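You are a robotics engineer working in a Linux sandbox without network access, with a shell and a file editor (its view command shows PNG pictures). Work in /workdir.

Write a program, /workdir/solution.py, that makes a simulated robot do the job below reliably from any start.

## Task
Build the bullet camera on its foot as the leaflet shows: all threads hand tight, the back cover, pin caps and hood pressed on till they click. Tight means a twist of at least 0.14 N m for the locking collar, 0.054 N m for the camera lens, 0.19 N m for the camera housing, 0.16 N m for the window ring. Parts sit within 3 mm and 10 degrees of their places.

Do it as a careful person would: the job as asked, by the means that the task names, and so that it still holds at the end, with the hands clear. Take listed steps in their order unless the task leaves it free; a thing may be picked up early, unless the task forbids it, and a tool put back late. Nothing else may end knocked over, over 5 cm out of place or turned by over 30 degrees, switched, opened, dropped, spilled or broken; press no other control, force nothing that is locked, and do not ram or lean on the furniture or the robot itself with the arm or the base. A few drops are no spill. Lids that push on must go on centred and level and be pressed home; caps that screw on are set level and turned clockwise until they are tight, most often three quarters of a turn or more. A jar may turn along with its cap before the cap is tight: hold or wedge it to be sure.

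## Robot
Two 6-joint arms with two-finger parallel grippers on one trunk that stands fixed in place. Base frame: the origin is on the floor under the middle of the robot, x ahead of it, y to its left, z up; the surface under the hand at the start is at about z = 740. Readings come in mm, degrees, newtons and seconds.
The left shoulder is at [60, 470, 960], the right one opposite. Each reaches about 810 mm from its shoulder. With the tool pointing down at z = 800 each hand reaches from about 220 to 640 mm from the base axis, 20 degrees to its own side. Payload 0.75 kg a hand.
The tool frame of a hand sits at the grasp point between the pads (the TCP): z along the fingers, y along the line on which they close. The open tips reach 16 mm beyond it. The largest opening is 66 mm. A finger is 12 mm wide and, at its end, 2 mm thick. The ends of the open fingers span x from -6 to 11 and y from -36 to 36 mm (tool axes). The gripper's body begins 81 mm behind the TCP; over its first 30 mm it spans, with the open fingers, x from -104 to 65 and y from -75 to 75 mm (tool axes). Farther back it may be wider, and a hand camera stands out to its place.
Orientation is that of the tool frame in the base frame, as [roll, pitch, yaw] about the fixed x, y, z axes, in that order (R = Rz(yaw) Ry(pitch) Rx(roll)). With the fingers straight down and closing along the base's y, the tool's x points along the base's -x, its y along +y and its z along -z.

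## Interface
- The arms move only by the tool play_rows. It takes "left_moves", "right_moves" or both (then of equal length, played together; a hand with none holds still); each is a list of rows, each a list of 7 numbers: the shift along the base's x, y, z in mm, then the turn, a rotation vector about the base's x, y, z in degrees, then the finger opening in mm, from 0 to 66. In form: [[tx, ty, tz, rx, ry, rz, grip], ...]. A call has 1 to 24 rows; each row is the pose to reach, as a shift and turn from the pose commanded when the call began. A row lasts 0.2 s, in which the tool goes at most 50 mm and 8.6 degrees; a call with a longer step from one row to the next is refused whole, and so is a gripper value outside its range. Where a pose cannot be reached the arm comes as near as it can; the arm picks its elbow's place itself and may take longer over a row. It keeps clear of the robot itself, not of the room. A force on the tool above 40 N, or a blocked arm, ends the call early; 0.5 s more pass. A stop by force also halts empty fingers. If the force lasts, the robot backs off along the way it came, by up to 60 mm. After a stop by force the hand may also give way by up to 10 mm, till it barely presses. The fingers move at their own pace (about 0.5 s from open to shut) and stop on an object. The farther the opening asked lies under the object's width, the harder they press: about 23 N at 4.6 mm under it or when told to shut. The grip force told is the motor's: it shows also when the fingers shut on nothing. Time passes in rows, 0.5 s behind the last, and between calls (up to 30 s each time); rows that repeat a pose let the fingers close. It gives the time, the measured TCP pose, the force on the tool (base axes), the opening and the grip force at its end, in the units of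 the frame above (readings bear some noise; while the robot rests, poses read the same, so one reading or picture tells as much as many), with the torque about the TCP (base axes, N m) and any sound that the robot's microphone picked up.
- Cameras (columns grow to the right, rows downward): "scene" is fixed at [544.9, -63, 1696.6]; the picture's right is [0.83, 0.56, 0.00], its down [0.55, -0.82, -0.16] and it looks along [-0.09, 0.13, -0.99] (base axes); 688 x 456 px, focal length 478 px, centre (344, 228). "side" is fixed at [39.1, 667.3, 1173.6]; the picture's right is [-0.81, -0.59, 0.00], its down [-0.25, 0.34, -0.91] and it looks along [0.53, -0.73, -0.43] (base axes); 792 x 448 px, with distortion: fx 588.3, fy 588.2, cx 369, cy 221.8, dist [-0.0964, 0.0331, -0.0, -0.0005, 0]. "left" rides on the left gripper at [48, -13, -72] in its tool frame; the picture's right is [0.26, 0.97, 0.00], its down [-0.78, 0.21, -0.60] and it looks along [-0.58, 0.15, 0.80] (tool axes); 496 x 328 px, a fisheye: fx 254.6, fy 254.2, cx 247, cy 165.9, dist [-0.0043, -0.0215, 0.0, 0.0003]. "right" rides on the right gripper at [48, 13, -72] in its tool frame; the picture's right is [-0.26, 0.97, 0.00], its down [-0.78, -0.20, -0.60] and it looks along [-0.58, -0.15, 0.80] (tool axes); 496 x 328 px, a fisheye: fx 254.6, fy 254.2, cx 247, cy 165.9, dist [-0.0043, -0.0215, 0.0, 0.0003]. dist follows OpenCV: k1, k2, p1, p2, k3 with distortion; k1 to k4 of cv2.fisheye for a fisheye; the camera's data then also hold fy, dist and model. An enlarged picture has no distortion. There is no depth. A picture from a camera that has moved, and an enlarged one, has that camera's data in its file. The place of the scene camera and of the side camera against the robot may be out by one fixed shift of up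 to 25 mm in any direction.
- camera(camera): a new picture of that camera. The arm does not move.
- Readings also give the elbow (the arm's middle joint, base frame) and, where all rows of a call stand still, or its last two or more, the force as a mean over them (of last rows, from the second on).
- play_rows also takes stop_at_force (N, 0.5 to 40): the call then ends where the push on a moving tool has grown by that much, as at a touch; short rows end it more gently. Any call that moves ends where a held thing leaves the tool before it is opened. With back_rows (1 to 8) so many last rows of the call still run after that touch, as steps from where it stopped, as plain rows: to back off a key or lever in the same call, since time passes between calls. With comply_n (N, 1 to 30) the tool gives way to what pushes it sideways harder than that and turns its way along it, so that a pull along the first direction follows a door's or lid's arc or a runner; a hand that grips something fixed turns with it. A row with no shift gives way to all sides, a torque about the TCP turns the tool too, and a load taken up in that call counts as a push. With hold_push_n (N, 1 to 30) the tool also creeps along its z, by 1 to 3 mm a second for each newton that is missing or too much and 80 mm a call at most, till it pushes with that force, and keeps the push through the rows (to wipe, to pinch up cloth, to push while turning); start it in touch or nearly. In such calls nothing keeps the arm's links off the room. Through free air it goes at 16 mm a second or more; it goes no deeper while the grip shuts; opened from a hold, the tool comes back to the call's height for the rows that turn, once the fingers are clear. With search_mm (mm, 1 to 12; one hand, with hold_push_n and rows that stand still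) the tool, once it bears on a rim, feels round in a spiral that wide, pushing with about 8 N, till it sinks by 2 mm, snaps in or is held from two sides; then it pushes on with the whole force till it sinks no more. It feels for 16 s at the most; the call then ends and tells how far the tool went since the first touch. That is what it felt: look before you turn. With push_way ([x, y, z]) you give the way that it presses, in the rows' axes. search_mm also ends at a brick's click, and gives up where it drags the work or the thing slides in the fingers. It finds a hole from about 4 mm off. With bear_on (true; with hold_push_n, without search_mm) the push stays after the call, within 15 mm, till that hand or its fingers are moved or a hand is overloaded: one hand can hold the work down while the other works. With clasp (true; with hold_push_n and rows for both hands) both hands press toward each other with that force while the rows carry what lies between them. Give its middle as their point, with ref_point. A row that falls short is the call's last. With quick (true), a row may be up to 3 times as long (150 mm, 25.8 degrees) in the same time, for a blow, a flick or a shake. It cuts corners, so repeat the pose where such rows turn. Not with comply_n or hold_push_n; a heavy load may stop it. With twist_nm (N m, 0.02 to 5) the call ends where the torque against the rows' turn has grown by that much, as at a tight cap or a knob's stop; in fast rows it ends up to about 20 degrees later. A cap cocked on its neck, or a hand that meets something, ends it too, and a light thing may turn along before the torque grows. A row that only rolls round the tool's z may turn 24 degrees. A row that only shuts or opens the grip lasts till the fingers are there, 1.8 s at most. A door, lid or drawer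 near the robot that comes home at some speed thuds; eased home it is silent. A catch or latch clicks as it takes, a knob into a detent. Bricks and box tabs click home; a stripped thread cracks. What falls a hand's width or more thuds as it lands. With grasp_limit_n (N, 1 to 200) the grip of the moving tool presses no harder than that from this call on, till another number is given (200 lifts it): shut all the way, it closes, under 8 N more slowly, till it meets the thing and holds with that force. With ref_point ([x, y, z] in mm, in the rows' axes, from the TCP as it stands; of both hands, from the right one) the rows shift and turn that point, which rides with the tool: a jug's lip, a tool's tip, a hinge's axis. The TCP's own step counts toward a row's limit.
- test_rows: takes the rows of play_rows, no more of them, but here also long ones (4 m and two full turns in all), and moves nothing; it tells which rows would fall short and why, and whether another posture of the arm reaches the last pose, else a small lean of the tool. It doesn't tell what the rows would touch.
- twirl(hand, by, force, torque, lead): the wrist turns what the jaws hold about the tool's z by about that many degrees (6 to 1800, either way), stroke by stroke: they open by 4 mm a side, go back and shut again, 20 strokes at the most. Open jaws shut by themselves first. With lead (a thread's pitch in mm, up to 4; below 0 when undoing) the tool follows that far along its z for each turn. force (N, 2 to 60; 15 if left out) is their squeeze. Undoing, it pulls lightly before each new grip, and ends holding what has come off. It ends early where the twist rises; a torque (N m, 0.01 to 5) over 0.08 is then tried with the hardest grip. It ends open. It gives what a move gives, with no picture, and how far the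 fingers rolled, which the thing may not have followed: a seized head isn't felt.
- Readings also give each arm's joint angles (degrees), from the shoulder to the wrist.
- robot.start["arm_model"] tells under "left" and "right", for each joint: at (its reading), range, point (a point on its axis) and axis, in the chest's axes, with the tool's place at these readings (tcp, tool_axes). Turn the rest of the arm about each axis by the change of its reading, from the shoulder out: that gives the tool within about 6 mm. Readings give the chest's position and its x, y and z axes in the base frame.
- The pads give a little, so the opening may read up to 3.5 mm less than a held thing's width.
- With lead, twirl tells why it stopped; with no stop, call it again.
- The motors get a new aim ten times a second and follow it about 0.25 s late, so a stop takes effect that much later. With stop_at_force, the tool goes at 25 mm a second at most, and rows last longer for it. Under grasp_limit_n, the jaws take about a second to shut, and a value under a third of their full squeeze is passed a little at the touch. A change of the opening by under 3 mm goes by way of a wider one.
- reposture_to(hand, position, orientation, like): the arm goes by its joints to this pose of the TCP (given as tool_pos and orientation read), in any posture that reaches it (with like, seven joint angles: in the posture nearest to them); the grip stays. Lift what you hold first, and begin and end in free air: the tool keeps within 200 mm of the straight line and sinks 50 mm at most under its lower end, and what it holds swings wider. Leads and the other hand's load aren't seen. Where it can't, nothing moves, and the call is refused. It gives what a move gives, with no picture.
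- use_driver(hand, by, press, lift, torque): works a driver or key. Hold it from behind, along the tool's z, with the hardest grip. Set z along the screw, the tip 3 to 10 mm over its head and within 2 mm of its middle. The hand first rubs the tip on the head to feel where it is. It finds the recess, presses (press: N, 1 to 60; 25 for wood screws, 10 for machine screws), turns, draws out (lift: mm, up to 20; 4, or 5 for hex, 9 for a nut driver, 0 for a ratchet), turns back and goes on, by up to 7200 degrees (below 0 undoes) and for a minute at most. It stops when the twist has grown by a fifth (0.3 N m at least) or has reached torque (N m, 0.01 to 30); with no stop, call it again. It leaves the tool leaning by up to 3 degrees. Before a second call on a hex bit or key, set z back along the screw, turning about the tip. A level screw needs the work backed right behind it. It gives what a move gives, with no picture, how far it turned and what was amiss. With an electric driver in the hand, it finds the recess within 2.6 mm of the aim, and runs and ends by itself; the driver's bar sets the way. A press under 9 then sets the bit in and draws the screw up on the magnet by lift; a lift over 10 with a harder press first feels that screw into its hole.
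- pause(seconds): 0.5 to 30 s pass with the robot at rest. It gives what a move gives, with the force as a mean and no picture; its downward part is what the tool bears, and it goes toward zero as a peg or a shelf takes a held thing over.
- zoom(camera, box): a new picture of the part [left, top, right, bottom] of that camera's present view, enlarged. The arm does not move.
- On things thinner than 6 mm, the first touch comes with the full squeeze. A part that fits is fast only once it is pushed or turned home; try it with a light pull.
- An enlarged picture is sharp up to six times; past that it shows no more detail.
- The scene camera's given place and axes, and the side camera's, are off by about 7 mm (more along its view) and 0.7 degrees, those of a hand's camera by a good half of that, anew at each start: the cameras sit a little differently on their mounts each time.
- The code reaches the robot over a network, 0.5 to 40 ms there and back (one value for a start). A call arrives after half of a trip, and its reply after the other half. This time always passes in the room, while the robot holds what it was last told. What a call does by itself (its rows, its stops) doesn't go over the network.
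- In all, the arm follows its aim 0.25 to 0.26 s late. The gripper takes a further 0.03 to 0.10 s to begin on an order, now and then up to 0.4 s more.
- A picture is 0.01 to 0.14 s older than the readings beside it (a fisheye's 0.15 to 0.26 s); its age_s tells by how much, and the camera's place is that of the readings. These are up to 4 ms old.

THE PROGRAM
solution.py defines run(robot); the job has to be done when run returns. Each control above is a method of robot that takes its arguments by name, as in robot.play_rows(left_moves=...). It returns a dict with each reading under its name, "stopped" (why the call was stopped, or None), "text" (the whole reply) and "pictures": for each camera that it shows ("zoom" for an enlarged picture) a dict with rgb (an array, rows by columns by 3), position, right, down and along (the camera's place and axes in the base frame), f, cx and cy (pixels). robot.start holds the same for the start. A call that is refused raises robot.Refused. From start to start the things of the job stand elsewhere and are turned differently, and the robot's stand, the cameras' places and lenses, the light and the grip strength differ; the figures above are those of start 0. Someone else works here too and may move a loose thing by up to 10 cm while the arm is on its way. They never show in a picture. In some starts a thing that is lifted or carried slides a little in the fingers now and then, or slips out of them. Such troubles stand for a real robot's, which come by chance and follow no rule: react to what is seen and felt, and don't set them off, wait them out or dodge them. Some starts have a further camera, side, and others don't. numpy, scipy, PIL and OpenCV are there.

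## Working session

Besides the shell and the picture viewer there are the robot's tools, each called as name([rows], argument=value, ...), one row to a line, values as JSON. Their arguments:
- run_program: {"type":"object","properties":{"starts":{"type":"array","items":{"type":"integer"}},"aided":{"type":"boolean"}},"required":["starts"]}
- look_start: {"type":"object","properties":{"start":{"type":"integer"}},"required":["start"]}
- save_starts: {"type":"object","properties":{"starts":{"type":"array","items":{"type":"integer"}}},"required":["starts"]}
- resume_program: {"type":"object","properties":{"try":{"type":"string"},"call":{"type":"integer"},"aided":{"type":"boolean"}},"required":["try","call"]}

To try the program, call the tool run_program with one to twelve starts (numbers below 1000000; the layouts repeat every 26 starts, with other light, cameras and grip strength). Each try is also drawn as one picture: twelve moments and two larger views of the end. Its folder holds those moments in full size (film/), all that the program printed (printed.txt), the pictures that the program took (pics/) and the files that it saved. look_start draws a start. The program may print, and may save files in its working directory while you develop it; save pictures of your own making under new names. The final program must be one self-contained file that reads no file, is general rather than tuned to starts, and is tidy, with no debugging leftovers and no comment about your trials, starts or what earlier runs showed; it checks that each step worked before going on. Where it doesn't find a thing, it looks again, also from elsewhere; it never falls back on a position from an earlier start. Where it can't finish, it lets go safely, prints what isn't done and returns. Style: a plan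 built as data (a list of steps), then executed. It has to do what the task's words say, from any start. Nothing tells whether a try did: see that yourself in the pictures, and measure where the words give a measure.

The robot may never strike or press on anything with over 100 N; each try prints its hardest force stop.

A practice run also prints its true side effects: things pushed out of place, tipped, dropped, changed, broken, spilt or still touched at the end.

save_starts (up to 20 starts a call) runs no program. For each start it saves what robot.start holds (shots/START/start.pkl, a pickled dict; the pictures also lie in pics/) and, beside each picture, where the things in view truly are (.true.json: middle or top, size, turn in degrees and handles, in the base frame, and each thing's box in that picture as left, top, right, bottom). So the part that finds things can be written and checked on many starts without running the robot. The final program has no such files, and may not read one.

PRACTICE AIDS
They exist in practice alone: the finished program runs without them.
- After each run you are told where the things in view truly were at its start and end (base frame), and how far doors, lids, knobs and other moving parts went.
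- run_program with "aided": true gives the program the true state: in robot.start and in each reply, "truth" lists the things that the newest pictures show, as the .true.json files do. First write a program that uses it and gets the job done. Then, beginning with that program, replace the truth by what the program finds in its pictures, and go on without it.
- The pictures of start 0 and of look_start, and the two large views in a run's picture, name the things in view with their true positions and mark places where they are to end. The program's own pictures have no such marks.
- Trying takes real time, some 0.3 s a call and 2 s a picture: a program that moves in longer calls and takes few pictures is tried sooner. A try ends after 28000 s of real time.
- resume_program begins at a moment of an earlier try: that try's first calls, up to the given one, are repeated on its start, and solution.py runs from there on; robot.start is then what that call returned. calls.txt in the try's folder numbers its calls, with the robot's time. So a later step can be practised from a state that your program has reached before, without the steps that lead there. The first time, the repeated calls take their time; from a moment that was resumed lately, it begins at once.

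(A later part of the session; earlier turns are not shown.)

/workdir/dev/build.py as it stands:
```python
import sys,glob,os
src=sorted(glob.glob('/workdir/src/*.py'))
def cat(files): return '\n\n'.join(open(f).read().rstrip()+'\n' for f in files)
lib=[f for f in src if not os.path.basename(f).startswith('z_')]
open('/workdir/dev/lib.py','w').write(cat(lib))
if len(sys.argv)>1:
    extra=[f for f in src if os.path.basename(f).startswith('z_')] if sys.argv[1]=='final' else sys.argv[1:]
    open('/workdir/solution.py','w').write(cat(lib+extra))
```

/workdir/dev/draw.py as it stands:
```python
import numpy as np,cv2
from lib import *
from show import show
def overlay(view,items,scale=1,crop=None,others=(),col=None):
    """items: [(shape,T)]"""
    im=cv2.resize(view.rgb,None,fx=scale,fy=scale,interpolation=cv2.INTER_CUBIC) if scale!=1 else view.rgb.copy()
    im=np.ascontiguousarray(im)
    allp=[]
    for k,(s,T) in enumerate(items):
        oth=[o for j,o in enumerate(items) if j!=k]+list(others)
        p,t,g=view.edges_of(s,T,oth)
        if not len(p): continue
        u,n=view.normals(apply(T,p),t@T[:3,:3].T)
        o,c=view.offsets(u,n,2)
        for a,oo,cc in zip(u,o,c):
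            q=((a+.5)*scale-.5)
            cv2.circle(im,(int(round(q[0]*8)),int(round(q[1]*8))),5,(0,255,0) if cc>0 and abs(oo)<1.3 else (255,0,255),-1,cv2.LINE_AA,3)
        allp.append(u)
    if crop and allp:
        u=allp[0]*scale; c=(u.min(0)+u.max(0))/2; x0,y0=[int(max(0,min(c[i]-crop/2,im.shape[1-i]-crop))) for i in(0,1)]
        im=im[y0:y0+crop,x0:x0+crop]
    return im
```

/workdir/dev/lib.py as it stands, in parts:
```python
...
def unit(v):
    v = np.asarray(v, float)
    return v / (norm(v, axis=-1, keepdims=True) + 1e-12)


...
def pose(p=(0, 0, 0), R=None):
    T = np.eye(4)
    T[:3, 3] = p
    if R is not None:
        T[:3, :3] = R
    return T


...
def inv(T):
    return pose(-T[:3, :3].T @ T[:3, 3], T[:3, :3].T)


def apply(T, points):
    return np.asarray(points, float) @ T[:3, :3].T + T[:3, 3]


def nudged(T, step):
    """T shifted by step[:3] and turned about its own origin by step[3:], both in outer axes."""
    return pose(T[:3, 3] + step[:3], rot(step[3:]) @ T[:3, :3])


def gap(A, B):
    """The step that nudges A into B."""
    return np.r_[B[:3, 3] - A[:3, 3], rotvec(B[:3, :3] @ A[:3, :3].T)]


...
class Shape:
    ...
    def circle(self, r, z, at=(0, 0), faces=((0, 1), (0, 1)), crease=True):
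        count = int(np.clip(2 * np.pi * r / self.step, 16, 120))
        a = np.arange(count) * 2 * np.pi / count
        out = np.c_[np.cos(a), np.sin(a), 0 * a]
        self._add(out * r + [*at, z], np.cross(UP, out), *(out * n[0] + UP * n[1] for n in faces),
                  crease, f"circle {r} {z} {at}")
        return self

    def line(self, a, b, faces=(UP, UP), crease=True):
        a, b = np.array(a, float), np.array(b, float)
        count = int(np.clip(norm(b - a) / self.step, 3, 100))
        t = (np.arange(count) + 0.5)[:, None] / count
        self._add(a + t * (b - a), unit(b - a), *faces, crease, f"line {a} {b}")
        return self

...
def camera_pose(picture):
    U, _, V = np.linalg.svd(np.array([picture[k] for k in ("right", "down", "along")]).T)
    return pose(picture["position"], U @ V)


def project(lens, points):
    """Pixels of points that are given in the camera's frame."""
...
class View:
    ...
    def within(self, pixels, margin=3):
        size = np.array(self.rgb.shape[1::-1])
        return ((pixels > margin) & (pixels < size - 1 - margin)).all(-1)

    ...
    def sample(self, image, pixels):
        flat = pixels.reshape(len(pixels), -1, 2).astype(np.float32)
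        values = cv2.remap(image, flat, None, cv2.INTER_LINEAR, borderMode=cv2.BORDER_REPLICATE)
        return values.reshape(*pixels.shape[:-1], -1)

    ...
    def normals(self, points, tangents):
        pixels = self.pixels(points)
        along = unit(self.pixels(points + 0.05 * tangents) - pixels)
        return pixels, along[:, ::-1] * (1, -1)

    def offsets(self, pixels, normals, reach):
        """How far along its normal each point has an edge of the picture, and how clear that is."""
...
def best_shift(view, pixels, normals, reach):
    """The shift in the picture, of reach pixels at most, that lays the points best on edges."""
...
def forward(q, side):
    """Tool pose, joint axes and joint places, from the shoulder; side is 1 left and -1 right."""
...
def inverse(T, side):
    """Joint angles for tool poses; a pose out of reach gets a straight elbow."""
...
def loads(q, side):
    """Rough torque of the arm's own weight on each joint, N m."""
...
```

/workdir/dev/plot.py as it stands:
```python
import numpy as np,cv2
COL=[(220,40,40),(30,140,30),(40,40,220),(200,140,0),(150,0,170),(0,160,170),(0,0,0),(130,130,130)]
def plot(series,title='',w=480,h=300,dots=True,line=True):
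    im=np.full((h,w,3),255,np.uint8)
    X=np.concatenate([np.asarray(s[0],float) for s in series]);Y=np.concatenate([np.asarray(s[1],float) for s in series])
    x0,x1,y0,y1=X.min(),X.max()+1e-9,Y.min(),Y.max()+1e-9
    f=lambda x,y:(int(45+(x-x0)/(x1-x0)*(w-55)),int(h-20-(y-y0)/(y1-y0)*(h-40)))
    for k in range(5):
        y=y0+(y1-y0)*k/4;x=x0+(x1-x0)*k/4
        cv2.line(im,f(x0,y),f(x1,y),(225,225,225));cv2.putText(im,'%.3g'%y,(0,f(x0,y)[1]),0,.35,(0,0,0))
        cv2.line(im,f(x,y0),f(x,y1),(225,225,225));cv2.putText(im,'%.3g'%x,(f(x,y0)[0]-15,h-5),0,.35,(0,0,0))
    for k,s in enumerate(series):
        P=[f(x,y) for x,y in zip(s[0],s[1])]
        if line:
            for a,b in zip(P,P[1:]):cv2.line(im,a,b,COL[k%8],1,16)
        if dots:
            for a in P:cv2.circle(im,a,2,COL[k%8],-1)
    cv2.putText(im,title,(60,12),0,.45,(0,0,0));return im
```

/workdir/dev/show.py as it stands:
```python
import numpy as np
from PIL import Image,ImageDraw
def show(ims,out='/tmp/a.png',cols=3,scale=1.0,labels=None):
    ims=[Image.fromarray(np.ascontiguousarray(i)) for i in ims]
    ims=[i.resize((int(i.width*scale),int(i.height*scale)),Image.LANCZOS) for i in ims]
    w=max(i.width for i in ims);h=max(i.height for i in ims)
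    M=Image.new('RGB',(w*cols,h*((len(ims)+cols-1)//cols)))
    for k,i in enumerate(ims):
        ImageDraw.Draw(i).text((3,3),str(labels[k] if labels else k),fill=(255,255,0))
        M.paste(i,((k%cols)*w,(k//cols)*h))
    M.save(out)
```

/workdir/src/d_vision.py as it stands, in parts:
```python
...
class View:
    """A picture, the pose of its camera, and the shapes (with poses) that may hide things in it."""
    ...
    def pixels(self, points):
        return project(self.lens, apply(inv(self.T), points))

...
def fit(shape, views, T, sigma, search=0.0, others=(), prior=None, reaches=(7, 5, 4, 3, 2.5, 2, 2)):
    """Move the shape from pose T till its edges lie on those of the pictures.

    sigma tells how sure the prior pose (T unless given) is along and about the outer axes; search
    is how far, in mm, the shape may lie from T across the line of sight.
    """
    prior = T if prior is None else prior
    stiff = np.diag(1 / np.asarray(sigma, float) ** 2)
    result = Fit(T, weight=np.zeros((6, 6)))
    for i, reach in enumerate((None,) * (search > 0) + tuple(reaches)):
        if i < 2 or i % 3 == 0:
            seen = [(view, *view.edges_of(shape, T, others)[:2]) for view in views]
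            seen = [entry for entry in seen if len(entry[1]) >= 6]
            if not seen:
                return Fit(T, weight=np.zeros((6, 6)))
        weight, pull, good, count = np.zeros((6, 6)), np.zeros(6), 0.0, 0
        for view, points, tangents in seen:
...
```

View /tmp/a.png

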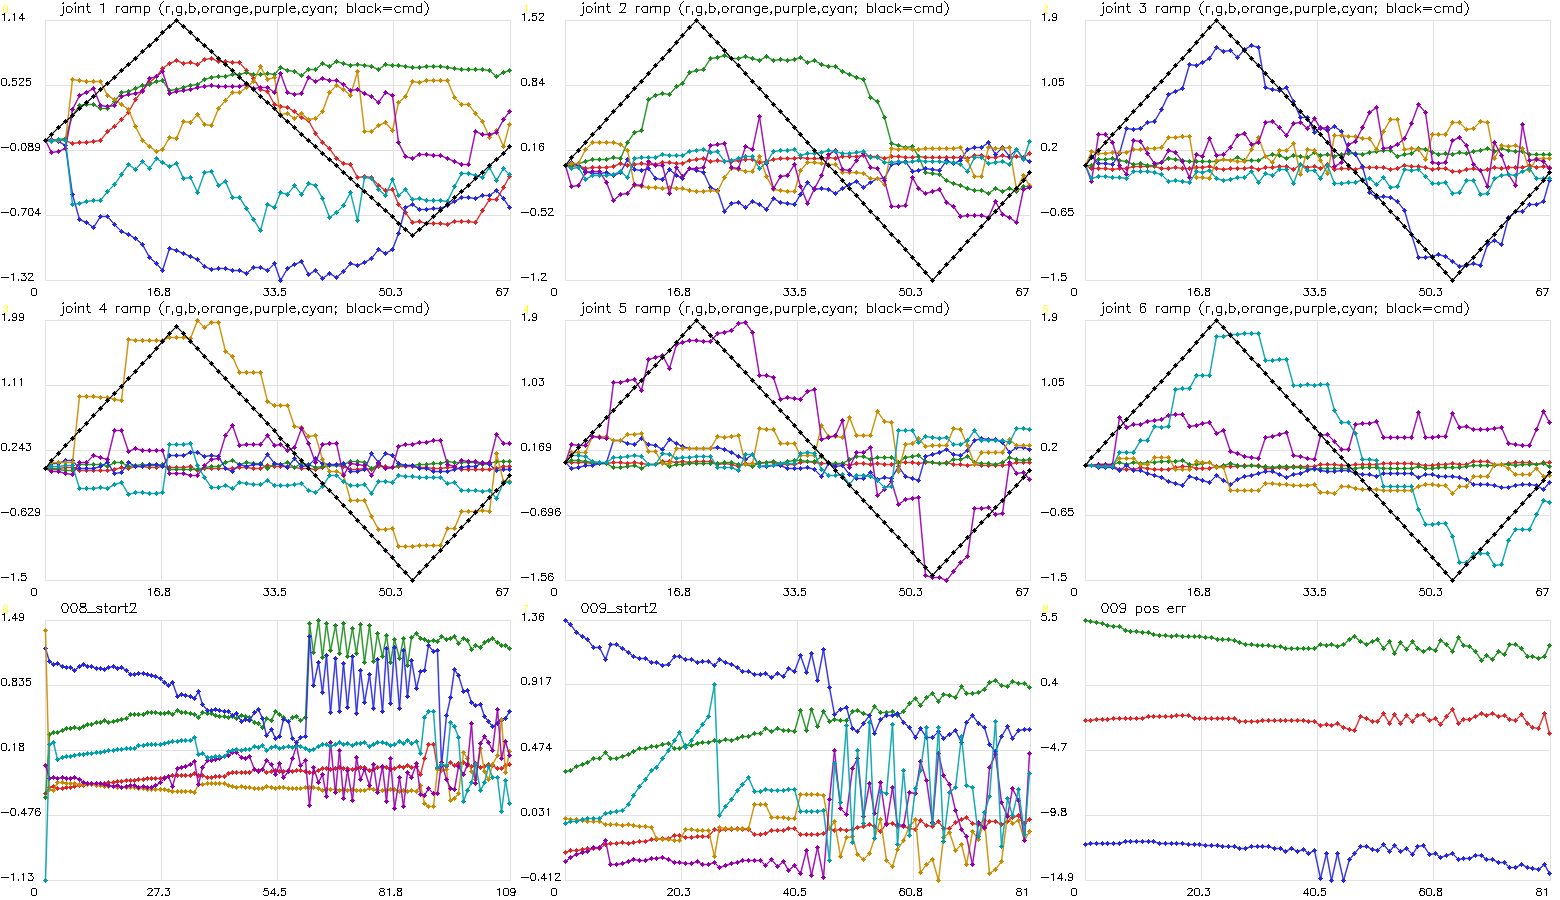

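```bash
cd /workdir
cat > src/f_calibration.py <<'E'
# ---------------------------------------------------------------- where a hand truly is

def cross_matrix(v):
    return np.cross(np.eye(3), v)


def carried(offset):
    """Turns a nudge about one origin into the same nudge about an origin that lies offset from it."""
    A = np.eye(6)
    A[:3, 3:] = -np.radians(cross_matrix(offset))
    return A


class Calibration:
    """Maps joint readings to true poses in the kit's frame, and learns from what the camera sees.

    The errors are: joint offsets, joint flex under load, the shoulder's place, the camera's mount.
    """

    SPREAD = np.array([1.2, 0.8, 0.8, 2.5, 2.0, 2.0] + [0.01, 0.06, 0.1, 0.4, 0.4, 0.01]
                      + [12, 12, 6, 0.6, 0.6, 1.5] + [4, 4, 6, 0.5, 0.5, 0.5])
    UNMODELLED = np.diag([0.35, 0.35, 0.35, 0.1, 0.1, 0.1]) ** 2

    def __init__(self, side, shoulder, mount):
        self.side, self.shoulder, self.mount0 = side, shoulder, mount
        self.errors = np.zeros(24)
        self.covariance = np.diag(self.SPREAD ** 2)
        self.sightings = []
        self.mount_seen = None

    @property
    def base(self):
        return nudged(self.shoulder, self.errors[12:18])

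    @property
    def mount(self):
        return nudged(self.mount0, self.errors[18:])

    def bend(self, q):
        return self.errors[:6] + self.errors[6:12] * loads(q, self.side)

    def tool(self, q):
        return self.base @ forward(q + self.bend(q), self.side)[0]

    def joints(self, T):
        q = inverse(inv(self.base) @ T, self.side)
        return q - self.bend(q - self.errors[:6])

    def camera(self, q):
        """The camera's pose and how it moves with each error."""
        T, axes, places = forward(q + self.bend(q), self.side)
        base = self.base
        T, axes, places = base @ T, axes @ base[:3, :3].T, apply(base, places)
        C = T @ self.mount
        joints = np.c_[np.radians(np.cross(axes, C[:3, 3] - places)), axes].T
        return C, np.hstack([joints, joints * loads(q, self.side), carried(C[:3, 3] - base[:3, 3]),
                             np.kron(np.eye(2), T[:3, :3])])

    def doubt(self, q):
        J = self.camera(q)[1]
        return J @ self.covariance @ J.T + self.UNMODELLED

    def learn(self, q=None, C=None, weight=None):
        """Take in a camera pose that was seen at readings q, and solve again."""
        if q is not None:
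            weight = np.linalg.inv(np.linalg.inv(weight + 1e-6 * np.eye(6)) + self.UNMODELLED)
            self.sightings = self.sightings[:12] + self.sightings[12:][-24:] + [(q, C, weight)]
        for _ in range(3 if len(self.sightings) < 6 else 1):
            stiff, pull = np.diag(self.SPREAD ** -2.0), -self.errors / self.SPREAD ** 2
            if self.mount_seen:
                mount, weight = self.mount_seen
                stiff[18:, 18:] += weight
                pull[18:] += weight @ gap(self.mount, mount)
            for i, (q, seen, weight) in enumerate(self.sightings):
                C, J = self.camera(q)
                miss = gap(C, seen)
                if i < len(self.sightings) - 1:
                    weight = weight / (1 + miss @ weight @ miss / 25)
                stiff += J.T @ weight @ J
                pull += J.T @ weight @ miss
            self.covariance = np.linalg.inv(stiff)
            self.errors = self.errors + self.covariance @ pull
E
python - <<'E'
p='/workdir/src/d_vision.py'; s=open(p).read()
s=s.replace('''    stiff = np.diag(1 / np.asarray(sigma, float) ** 2)
''','''    stiff = np.linalg.inv(sigma if np.ndim(sigma) == 2 else np.diag(np.square(sigma)))
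''').replace('''sigma tells how sure the prior pose (T unless given) is along and about the outer axes; search
    is how far, in mm, the shape may lie from T across the line of sight.''','''sigma (spreads or a covariance) tells how sure the prior pose (T unless given) is along and about
    the outer axes; search is how far, in mm, the shape may lie from T across the line of sight.''')
open(p,'w').write(s)
E
python dev/build.py; cat > dev/fing1.py <<'E'
import sys,pickle
sys.path.insert(0,'/workdir/dev')
from draw import *
np.set_printoptions(linewidth=200,suppress=True,precision=2)
D=pickle.load(open('/tmp/loc1.pkl','rb'))
def calib(s,h):
    sg=1 if h=='left' else -1; L=[d for d in D if (d['s'],d['h'])==(s,h)]; K=L[0]['K']; S=pose([60,470*sg,960])
    c=Calibration(sg,inv(K)@S,inv(L[0]['T'])@L[0]['C0'])
    for d in L:
        q=inverse(inv(S)@d['C0']@inv(c.mount0),sg); C=inv(K)@d['C']; A=carried(-C[:3,3])
        c.learn(q,C,A.T@d['W']@A)
    for _ in range(3): c.learn()
    return c
if __name__=='__main__':
    ims=[];M={}
    for s in (0,2,3,5):
        st,log,pics=pickle.load(open(f'/workdir/runs/011_start{s}/log.pkl','rb'))
        for h in('left','right'):
            c=calib(s,h); M[s,h]=c.mount; print(s,h,c.mount0[:3,3],c.mount[:3,3],c.errors[21:],'sd',np.sqrt(np.diag(c.covariance))[18:])
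            if (s,h) not in((0,'left'),(2,'left'),(3,'right')): continue
            P=[p for p in pics if p[0]==h]
            for g,sy in((0,1),(0,-1),(2,1),(2,-1)):
                v=View(P[g][3],c.mount); k=4.5
                A,Z=np.meshgrid(np.arange(-40,30,1/k),np.arange(-55,25,1/k))
                u=v.pixels(np.stack([A,0*A+sy*P[g][1]/2,Z],-1).reshape(-1,3)).reshape(*A.shape,2).astype(np.float32)
                im=cv2.remap(v.rgb,u,None,cv2.INTER_CUBIC); im=(255*(im/255.)**.5).astype(np.uint8); ov=im.copy()
                for t in range(-60,60,10):
                    x=int((t+40)*k);y=int((t+55)*k);cc=(255,0,0) if t==0 else (255,255,0)
                    cv2.line(ov,(x,0),(x,999),cc);cv2.line(ov,(0,y),(999,y),cc)
                ims.append((im*.7+ov*.3).astype(np.uint8))
    pickle.dump(M,open('/tmp/mounts.pkl','wb')); show(ims,cols=4)
E
python dev/fing1.py
```

```text
0 left [ 47.78 -12.32 -72.73] [ 46.44  -9.98 -67.13] [ 0.18 -0.77  0.07] sd [0.4  0.51 0.9  0.07 0.08 0.48]
0 right [ 48.13  11.85 -72.12] [ 49.55   7.79 -68.86] [ 0.47 -0.17  0.16] sd [0.47 0.55 0.92 0.06 0.08 0.48]
2 left [ 49.   -12.2  -72.95] [ 51.07 -14.43 -74.9 ] [-0.04 -0.46  0.05] sd [0.44 0.56 0.98 0.07 0.08 0.48]
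2 right [ 47.6   12.48 -72.22] [ 50.15   9.65 -72.15] [-0.23  0.13 -0.02] sd [0.49 0.57 0.97 0.06 0.09 0.48]
3 left [ 48.94 -12.98 -72.95] [ 52.15 -10.64 -71.96] [-0.73 -0.73  0.09] sd [0.4  0.55 0.92 0.07 0.08 0.48]
3 right [ 48.33  13.31 -72.41] [ 48.15  14.82 -73.33] [ 0.18 -0.4   0.09] sd [0.51 0.57 0.95 0.07 0.09 0.48]
5 left [ 47.8  -12.77 -73.21] [ 49.6  -16.63 -72.2 ] [ 0.26 -0.49  0.18] sd [0.42 0.53 0.94 0.07 0.08 0.48]
5 right [ 48.96  12.66 -72.08] [ 48.83  16.02 -75.96] [-0.04  0.19 -0.12] sd [0.57 0.62 1.03 0.07 0.1  0.48]
```

View /tmp/a.png

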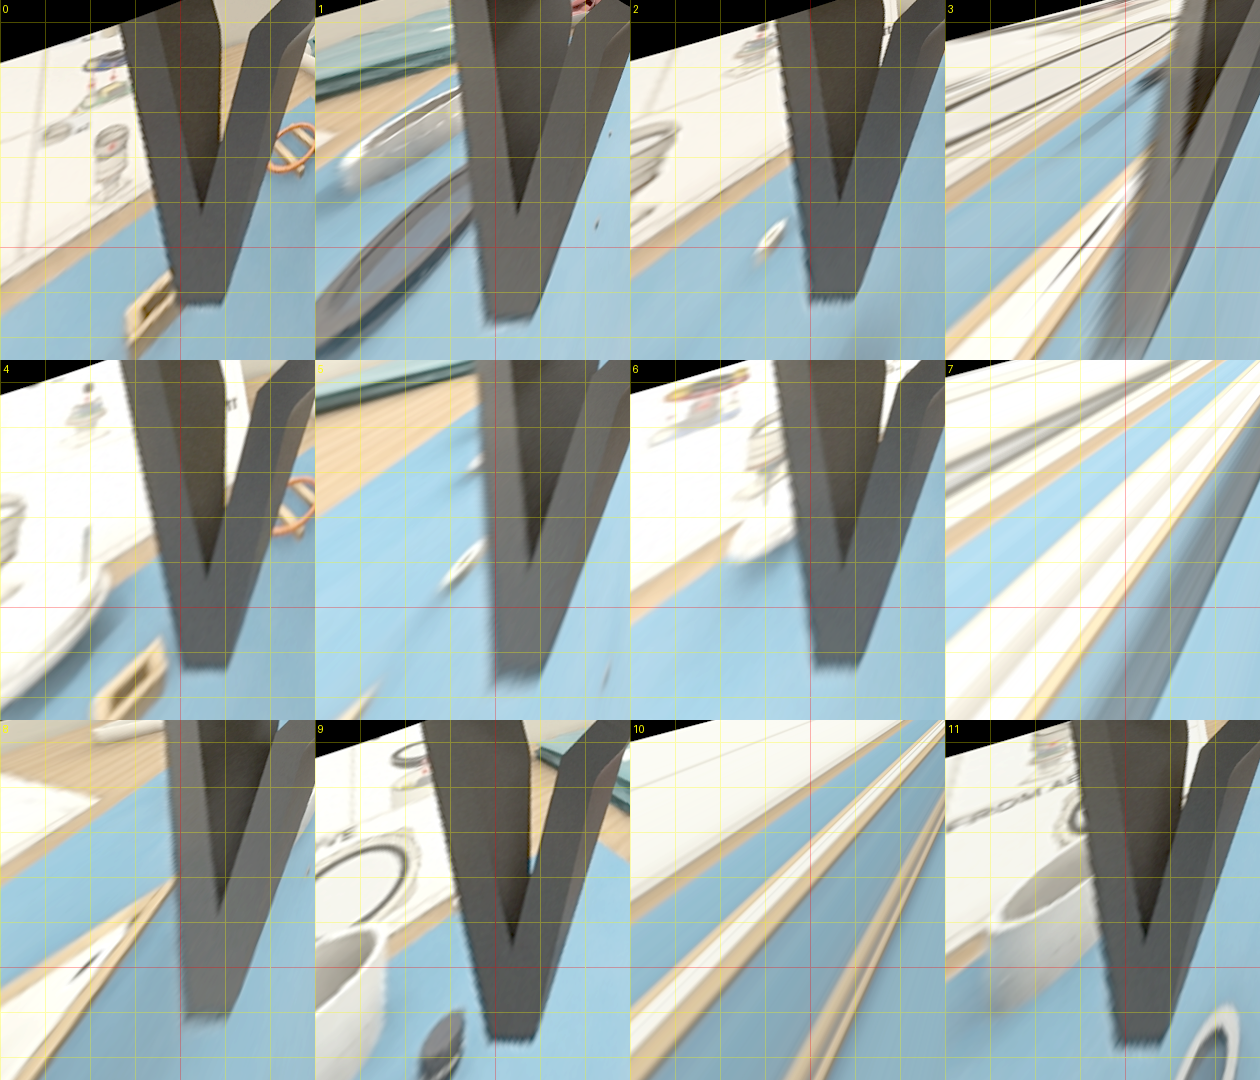

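```bash
cd /workdir && cat > dev/fing2.py <<'E'
import sys,pickle
sys.path.insert(0,'/workdir/dev')
from draw import *
from fing1 import calib
from scipy.optimize import least_squares
np.set_printoptions(linewidth=200,suppress=True,precision=2)
def lines(p):
    zt,x0,x1,xa,xb,y0,t,w,xo,xob,zv,xv=p; zb=-30
    return [((x0,y0,zt),(xa,y0,zb)),((x0,y0,zt),(x1,y0,zt)),((x1,y0,zt),(xb,y0,zb)),((xo,t,zt),(xob,w,zb)),((x1,y0,zt),(xo,t,zt))]
def pts(p,i,sy,g,n=24):
    a,b=np.array(lines(p)[i]); n=n if i in(0,2,3) else 6 if i==1 else 2; t=np.linspace(.08,.92,n)[:,None] if i!=4 else np.array([[.4],[.6]])
    P=(a+t*(b-a)+[0,g/2,0])*[1,sy,1]; return P,np.tile(unit((b-a)*[1,sy,1]),(len(P),1))
p=np.array([15,-.5,9.5,-11,24,0,2,18,9.5,24,-8,5.]); p0=p.copy()
A=[]
for s in (0,2,3,5):
    st,log,pics=pickle.load(open(f'/workdir/runs/011_start{s}/log.pkl','rb'))
    for h in('left','right'):
        c=calib(s,h); A.append((c.mount,np.linalg.cholesky(c.covariance[18:,18:]+np.diag([.5,.5,.5,.1,.1,.1])**2),[(q[1],View(q[4],c.mount),inv(camera_pose(q[3]))@camera_pose(q[4])) for q in pics if q[0]==h]))
x=np.r_[p,np.zeros(48)]
for reach in (14,10,8,6,4,3,3):
    O=[]
    for k,(M,L,V) in enumerate(A):
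        Mk=nudged(M,x[12+6*k:18+6*k])
        for g,v,rel in V:
            v.T=Mk@rel
            for sy in(1,-1):
                for i in range(4):
                    P,t=pts(x[:12],i,sy,g); u,n=v.normals(P,t); o,c=v.offsets(u,n,reach)
                    # keep only outline edges: bright on one side, dark on the other
                    e=u+o[:,None]*n; a=v.sample(v.rgb,(e+3*n)[:,None])[:,0].max(1); b=v.sample(v.rgb,(e-3*n)[:,None])[:,0].max(1)
                    m=v.within(u)&(c>.5)&(np.maximum(a,b)>110)&(np.minimum(a,b)<80)
                    face=sy*v.T[1,3]<g/2
                    if i in(0,1) and not face and i==1: m&=False
                    if m.sum()>2: O.append((k,v,rel,g,sy,i,m,e[m],n[m]))
    def res(x,raw=False):
        Ms=[nudged(A[k][0],x[12+6*k:18+6*k]) for k in range(8)]
        R=[((project(v.lens,apply(inv(Ms[k]@rel),pts(x[:12],i,sy,g)[0][m]))-e)*n).sum(1) for k,v,rel,g,sy,i,m,e,n in O]
        if raw: return R
        return np.concatenate([r*.3 for r in R]+[np.linalg.solve(A[k][1],x[12+6*k:18+6*k]) for k in range(8)]+[(x[:12]-p0)/3])
    x=least_squares(res,x,loss='cauchy',f_scale=reach*.06+.0,max_nfev=6).x if reach>0 else x
R=res(x,True); print(x[:12]); print(x[12:].reshape(8,6))
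for i in range(4):
    r=np.concatenate([r for r,o in zip(R,O) if o[5]==i]); print(i,len(r),np.median(abs(r)),(abs(r)<1).mean())
ims=[]
for k,j in((0,0),(0,2),(0,4),(5,0),(5,3),(5,5)):
    g,v,rel=A[k][2][j]; v.T=nudged(A[k][0],x[12+6*k:18+6*k])@rel; im=(255*(v.rgb/255.)**.6).astype(np.uint8)
    for sy in(1,-1):
        for i in range(4):
            for u in v.pixels(pts(x[:12],i,sy,g)[0]): cv2.circle(im,(int(u[0]*8),int(u[1]*8)),8,[(255,0,0),(0,255,0),(255,255,0),(255,0,255)][i],-1,16,3)
    ims.append(im)
show(ims,cols=3); pickle.dump([nudged(A[k][0],x[12+6*k:18+6*k]) for k in range(8)],open('/tmp/mounts2.pkl','wb'))
E
time python dev/fing2.py
```

```text
[ 22.12  -5.31   6.   -11.13  25.31   2.03  -1.02  20.49   7.16  18.56  -8.     5.  ]
[[ 0.08 -0.7   0.89  0.33 -0.01 -0.4 ]
 [ 0.6   0.07 -1.03 -0.14 -0.17 -0.4 ]
 [-1.5   0.13 -0.08  0.61  0.19 -0.16]
 [ 0.97 -0.38 -1.63 -0.27 -0.07 -0.09]
 [-1.11 -0.01 -0.26  0.01  0.06  0.03]
 [ 0.37 -2.02 -0.37 -0.67 -0.15 -0.36]
 [-0.08  0.65 -0.03  0.78  0.01 -0.15]
 [-0.02 -3.28 -0.71 -1.63 -0.72 -0.29]]
0 1343 0.8915831956658181 0.5390915860014892
1 211 1.6098307307616802 0.35071090047393366
2 1156 0.719551763257865 0.6020761245674741
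3 1732 0.2066804766659816 0.8008083140877598
real	1m12.057s
user	1m14.529s
sys	0m0.310s
```

View /tmp/a.png

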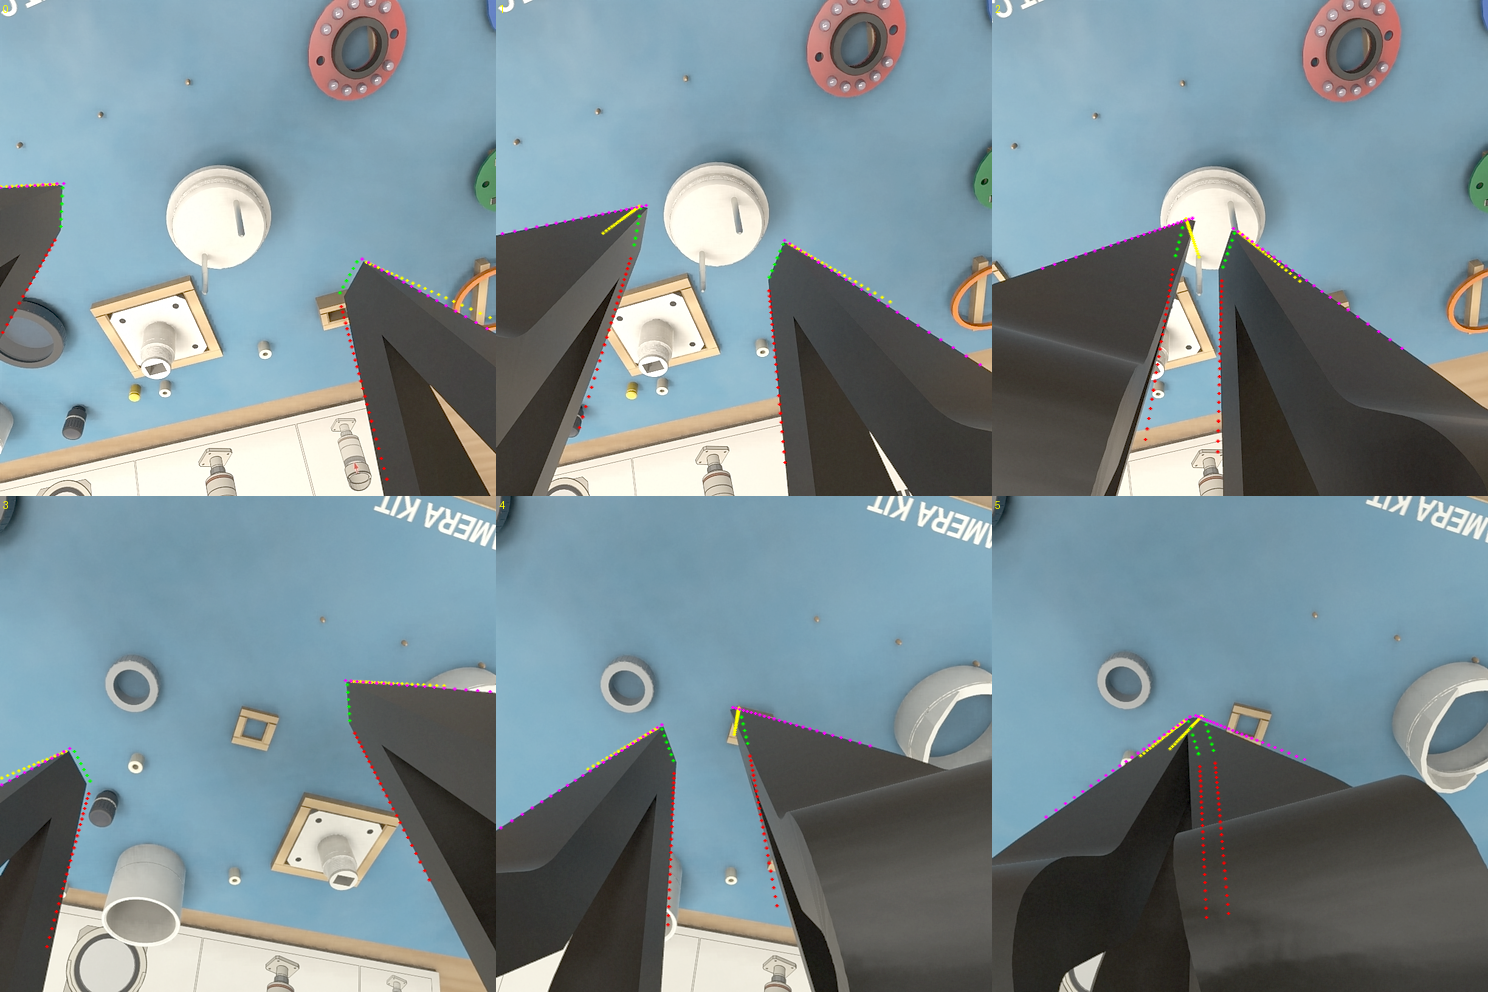

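```bash
cd /workdir && python - <<'E'
p='dev/fing2.py'; s=open(p).read()
s=s.replace("for reach in (14,10,8,6,4,3,3):","for it,reach in enumerate((8,6,4,3,3)):")
s=s.replace("""                for i in range(4):
                    P,t=pts(x[:12],i,sy,g); u,n=v.normals(P,t); o,c=v.offsets(u,n,reach)""","""                sh=np.zeros(2)
                if sy*v.T[1,3]>g/2-4 or g<5: continue
                if it==0:
                    PP=[pts(x[:12],i,sy,g) for i in(0,1,1,3)]; u,n=v.normals(np.vstack([a for a,b in PP]),np.vstack([b for a,b in PP])); k_=v.within(u); sh=best_shift(v,u[k_],n[k_],25)[0]
                for i in (0,1,3):
                    P,t=pts(x[:12],i,sy,g); u,n=v.normals(P,t); u=u+sh; o,c=v.offsets(u,n,reach)""")
s=s.replace("(x[:12]-p0)/3])","(x[:12]-p0)/[3,3,3,3,3,3,.1,3,3,3,3,3]])").replace("f_scale=reach*.06+.0,max_nfev=6","f_scale=reach*.15,max_nfev=8").replace("for i in range(4):\n    r=","for i in (0,1,3):\n    r=")
open(p,'w').write(s)
E
time python dev/fing2.py
```

```text
[ 20.47  -4.63   9.5  -10.24  24.     1.59  -0.15  19.77   7.33  18.7   -8.     5.  ]
[[ 0.11 -1.36  0.63 -0.02 -0.03 -0.57]
 [ 0.19  0.4  -0.79 -0.03 -0.02 -0.27]
 [-1.59 -0.16  0.16  0.48  0.11 -0.26]
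 [ 0.68 -0.06 -1.32 -0.12 -0.03 -0.  ]
 [-1.29  0.11 -0.12  0.    0.07  0.11]
 [ 0.07 -2.05 -0.28 -0.68 -0.06 -0.36]
 [-0.16  1.48 -0.26  1.21  0.04  0.09]
 [-0.84 -1.96 -0.95 -0.85 -0.29 -0.05]]
0 1140 0.7610051796627254 0.5894736842105263
1 220 1.6664479637791358 0.39090909090909093
3 1062 0.12844098261783876 0.9971751412429378
real	0m40.357s
user	0m42.542s
sys	0m0.434s
```

```bash
cd /workdir && python - <<'E'
p='dev/fing2.py'; s=open(p).read()
s=s.replace("((x0,y0,zt),(xa,y0,zb)),((x0,y0,zt),(x1,y0,zt))","((x0,y0,zt),(xa,y0+zv,zb)),((x0,y0,zt),(x1,y0+xv,zt))").replace("18,9.5,24,-8,5.]","18,9.5,24,0,0.]").replace("3,3,3,3,3,3,.1,3,3,3,3,3","3,3,3,3,3,3,3,3,3,3,3,3")
open(p,'w').write(s)
E
time python dev/fing2.py
```

```text
[ 14.91  -1.1    9.5  -16.95  24.    -0.08   1.97  21.35   8.7   18.02   4.47   0.06]
[[ 0.13 -1.19  0.61 -0.06 -0.   -0.41]
 [ 0.41  0.4  -1.17  0.04 -0.03 -0.34]
 [-1.56 -0.93  0.17 -0.07  0.11 -0.33]
 [ 0.71  0.06 -1.27 -0.   -0.03 -0.03]
 [-1.2   0.08 -0.11 -0.1   0.06  0.21]
 [ 0.05 -0.89 -0.38 -0.01 -0.02 -0.09]
 [-0.17 -0.51  0.05  0.    0.   -0.35]
 [-1.25 -0.48 -1.25  0.01  0.04  0.27]]
0 1253 0.10000060431942395 0.9976057462090981
1 310 0.12087324129201454 1.0
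3 1004 0.12490203842109027 0.999003984063745
real	0m39.181s
user	0m41.267s
sys	0m0.505s
```

```bash
cd /workdir
cat > /tmp/v.py <<'E'
import sys,pickle
sys.path.insert(0,'/workdir/dev')
from lib import *
from plot import plot
from show import show
np.set_printoptions(linewidth=200,suppress=True,precision=3)
X=[];Y=[]
for s in (0,2,3,5):
    st,log,pics=pickle.load(open(f'/workdir/runs/011_start{s}/log.pkl','rb'))
    for h,qa,d,k,q,F,M,t in log:
        sg=1 if h=='left' else -1; T,ax,pl=forward(q,sg)
        tau=(ax*(np.cross(T[:3,3]-pl,F)/1000+M)).sum(1)
        if k is not None: X.append(q-qa); Y.append(np.r_[tau,loads(q,sg)])
X=np.array(X);Y=np.array(Y)
for j in range(6):
    A=np.c_[Y[:,j],Y[:,6+j],np.ones(len(Y))]; c=np.linalg.lstsq(A,X[:,j],rcond=None)[0]; print(j,c,'kp',57.3/c[0],'res',(A@c-X[:,j]).std(),'tau sd',Y[:,j].std())
show([plot([(X[:,j],Y[:,j])],f'J{j+1} tau vs q-aim',400,260,line=False) for j in range(6)],cols=3)
E
python /tmp/v.py
```

```text
0 [0.137 0.    0.004] kp 417.3766957468944 res 0.21619244954807176 tau sd 0.2987319266236493
1 [-1.01   0.235 -0.113] kp -56.74344372139102 res 0.5253570830675145 tau sd 0.6331775812509832
2 [0.159 0.014 0.489] kp 361.1487710219014 res 0.38451985377695674 tau sd 3.508328989520864
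3 [ 0.854  2.943 -0.04 ] kp 67.0744789675494 res 0.18310763623221354 tau sd 0.21498281593033688
4 [-0.094  0.469  0.011] kp -608.5895639072739 res 0.2744853868974367 tau sd 2.362236635611664
5 [2.025 0.    0.008] kp 28.300599916596102 res 0.23822753148431136 tau sd 0.14488196103706827
```

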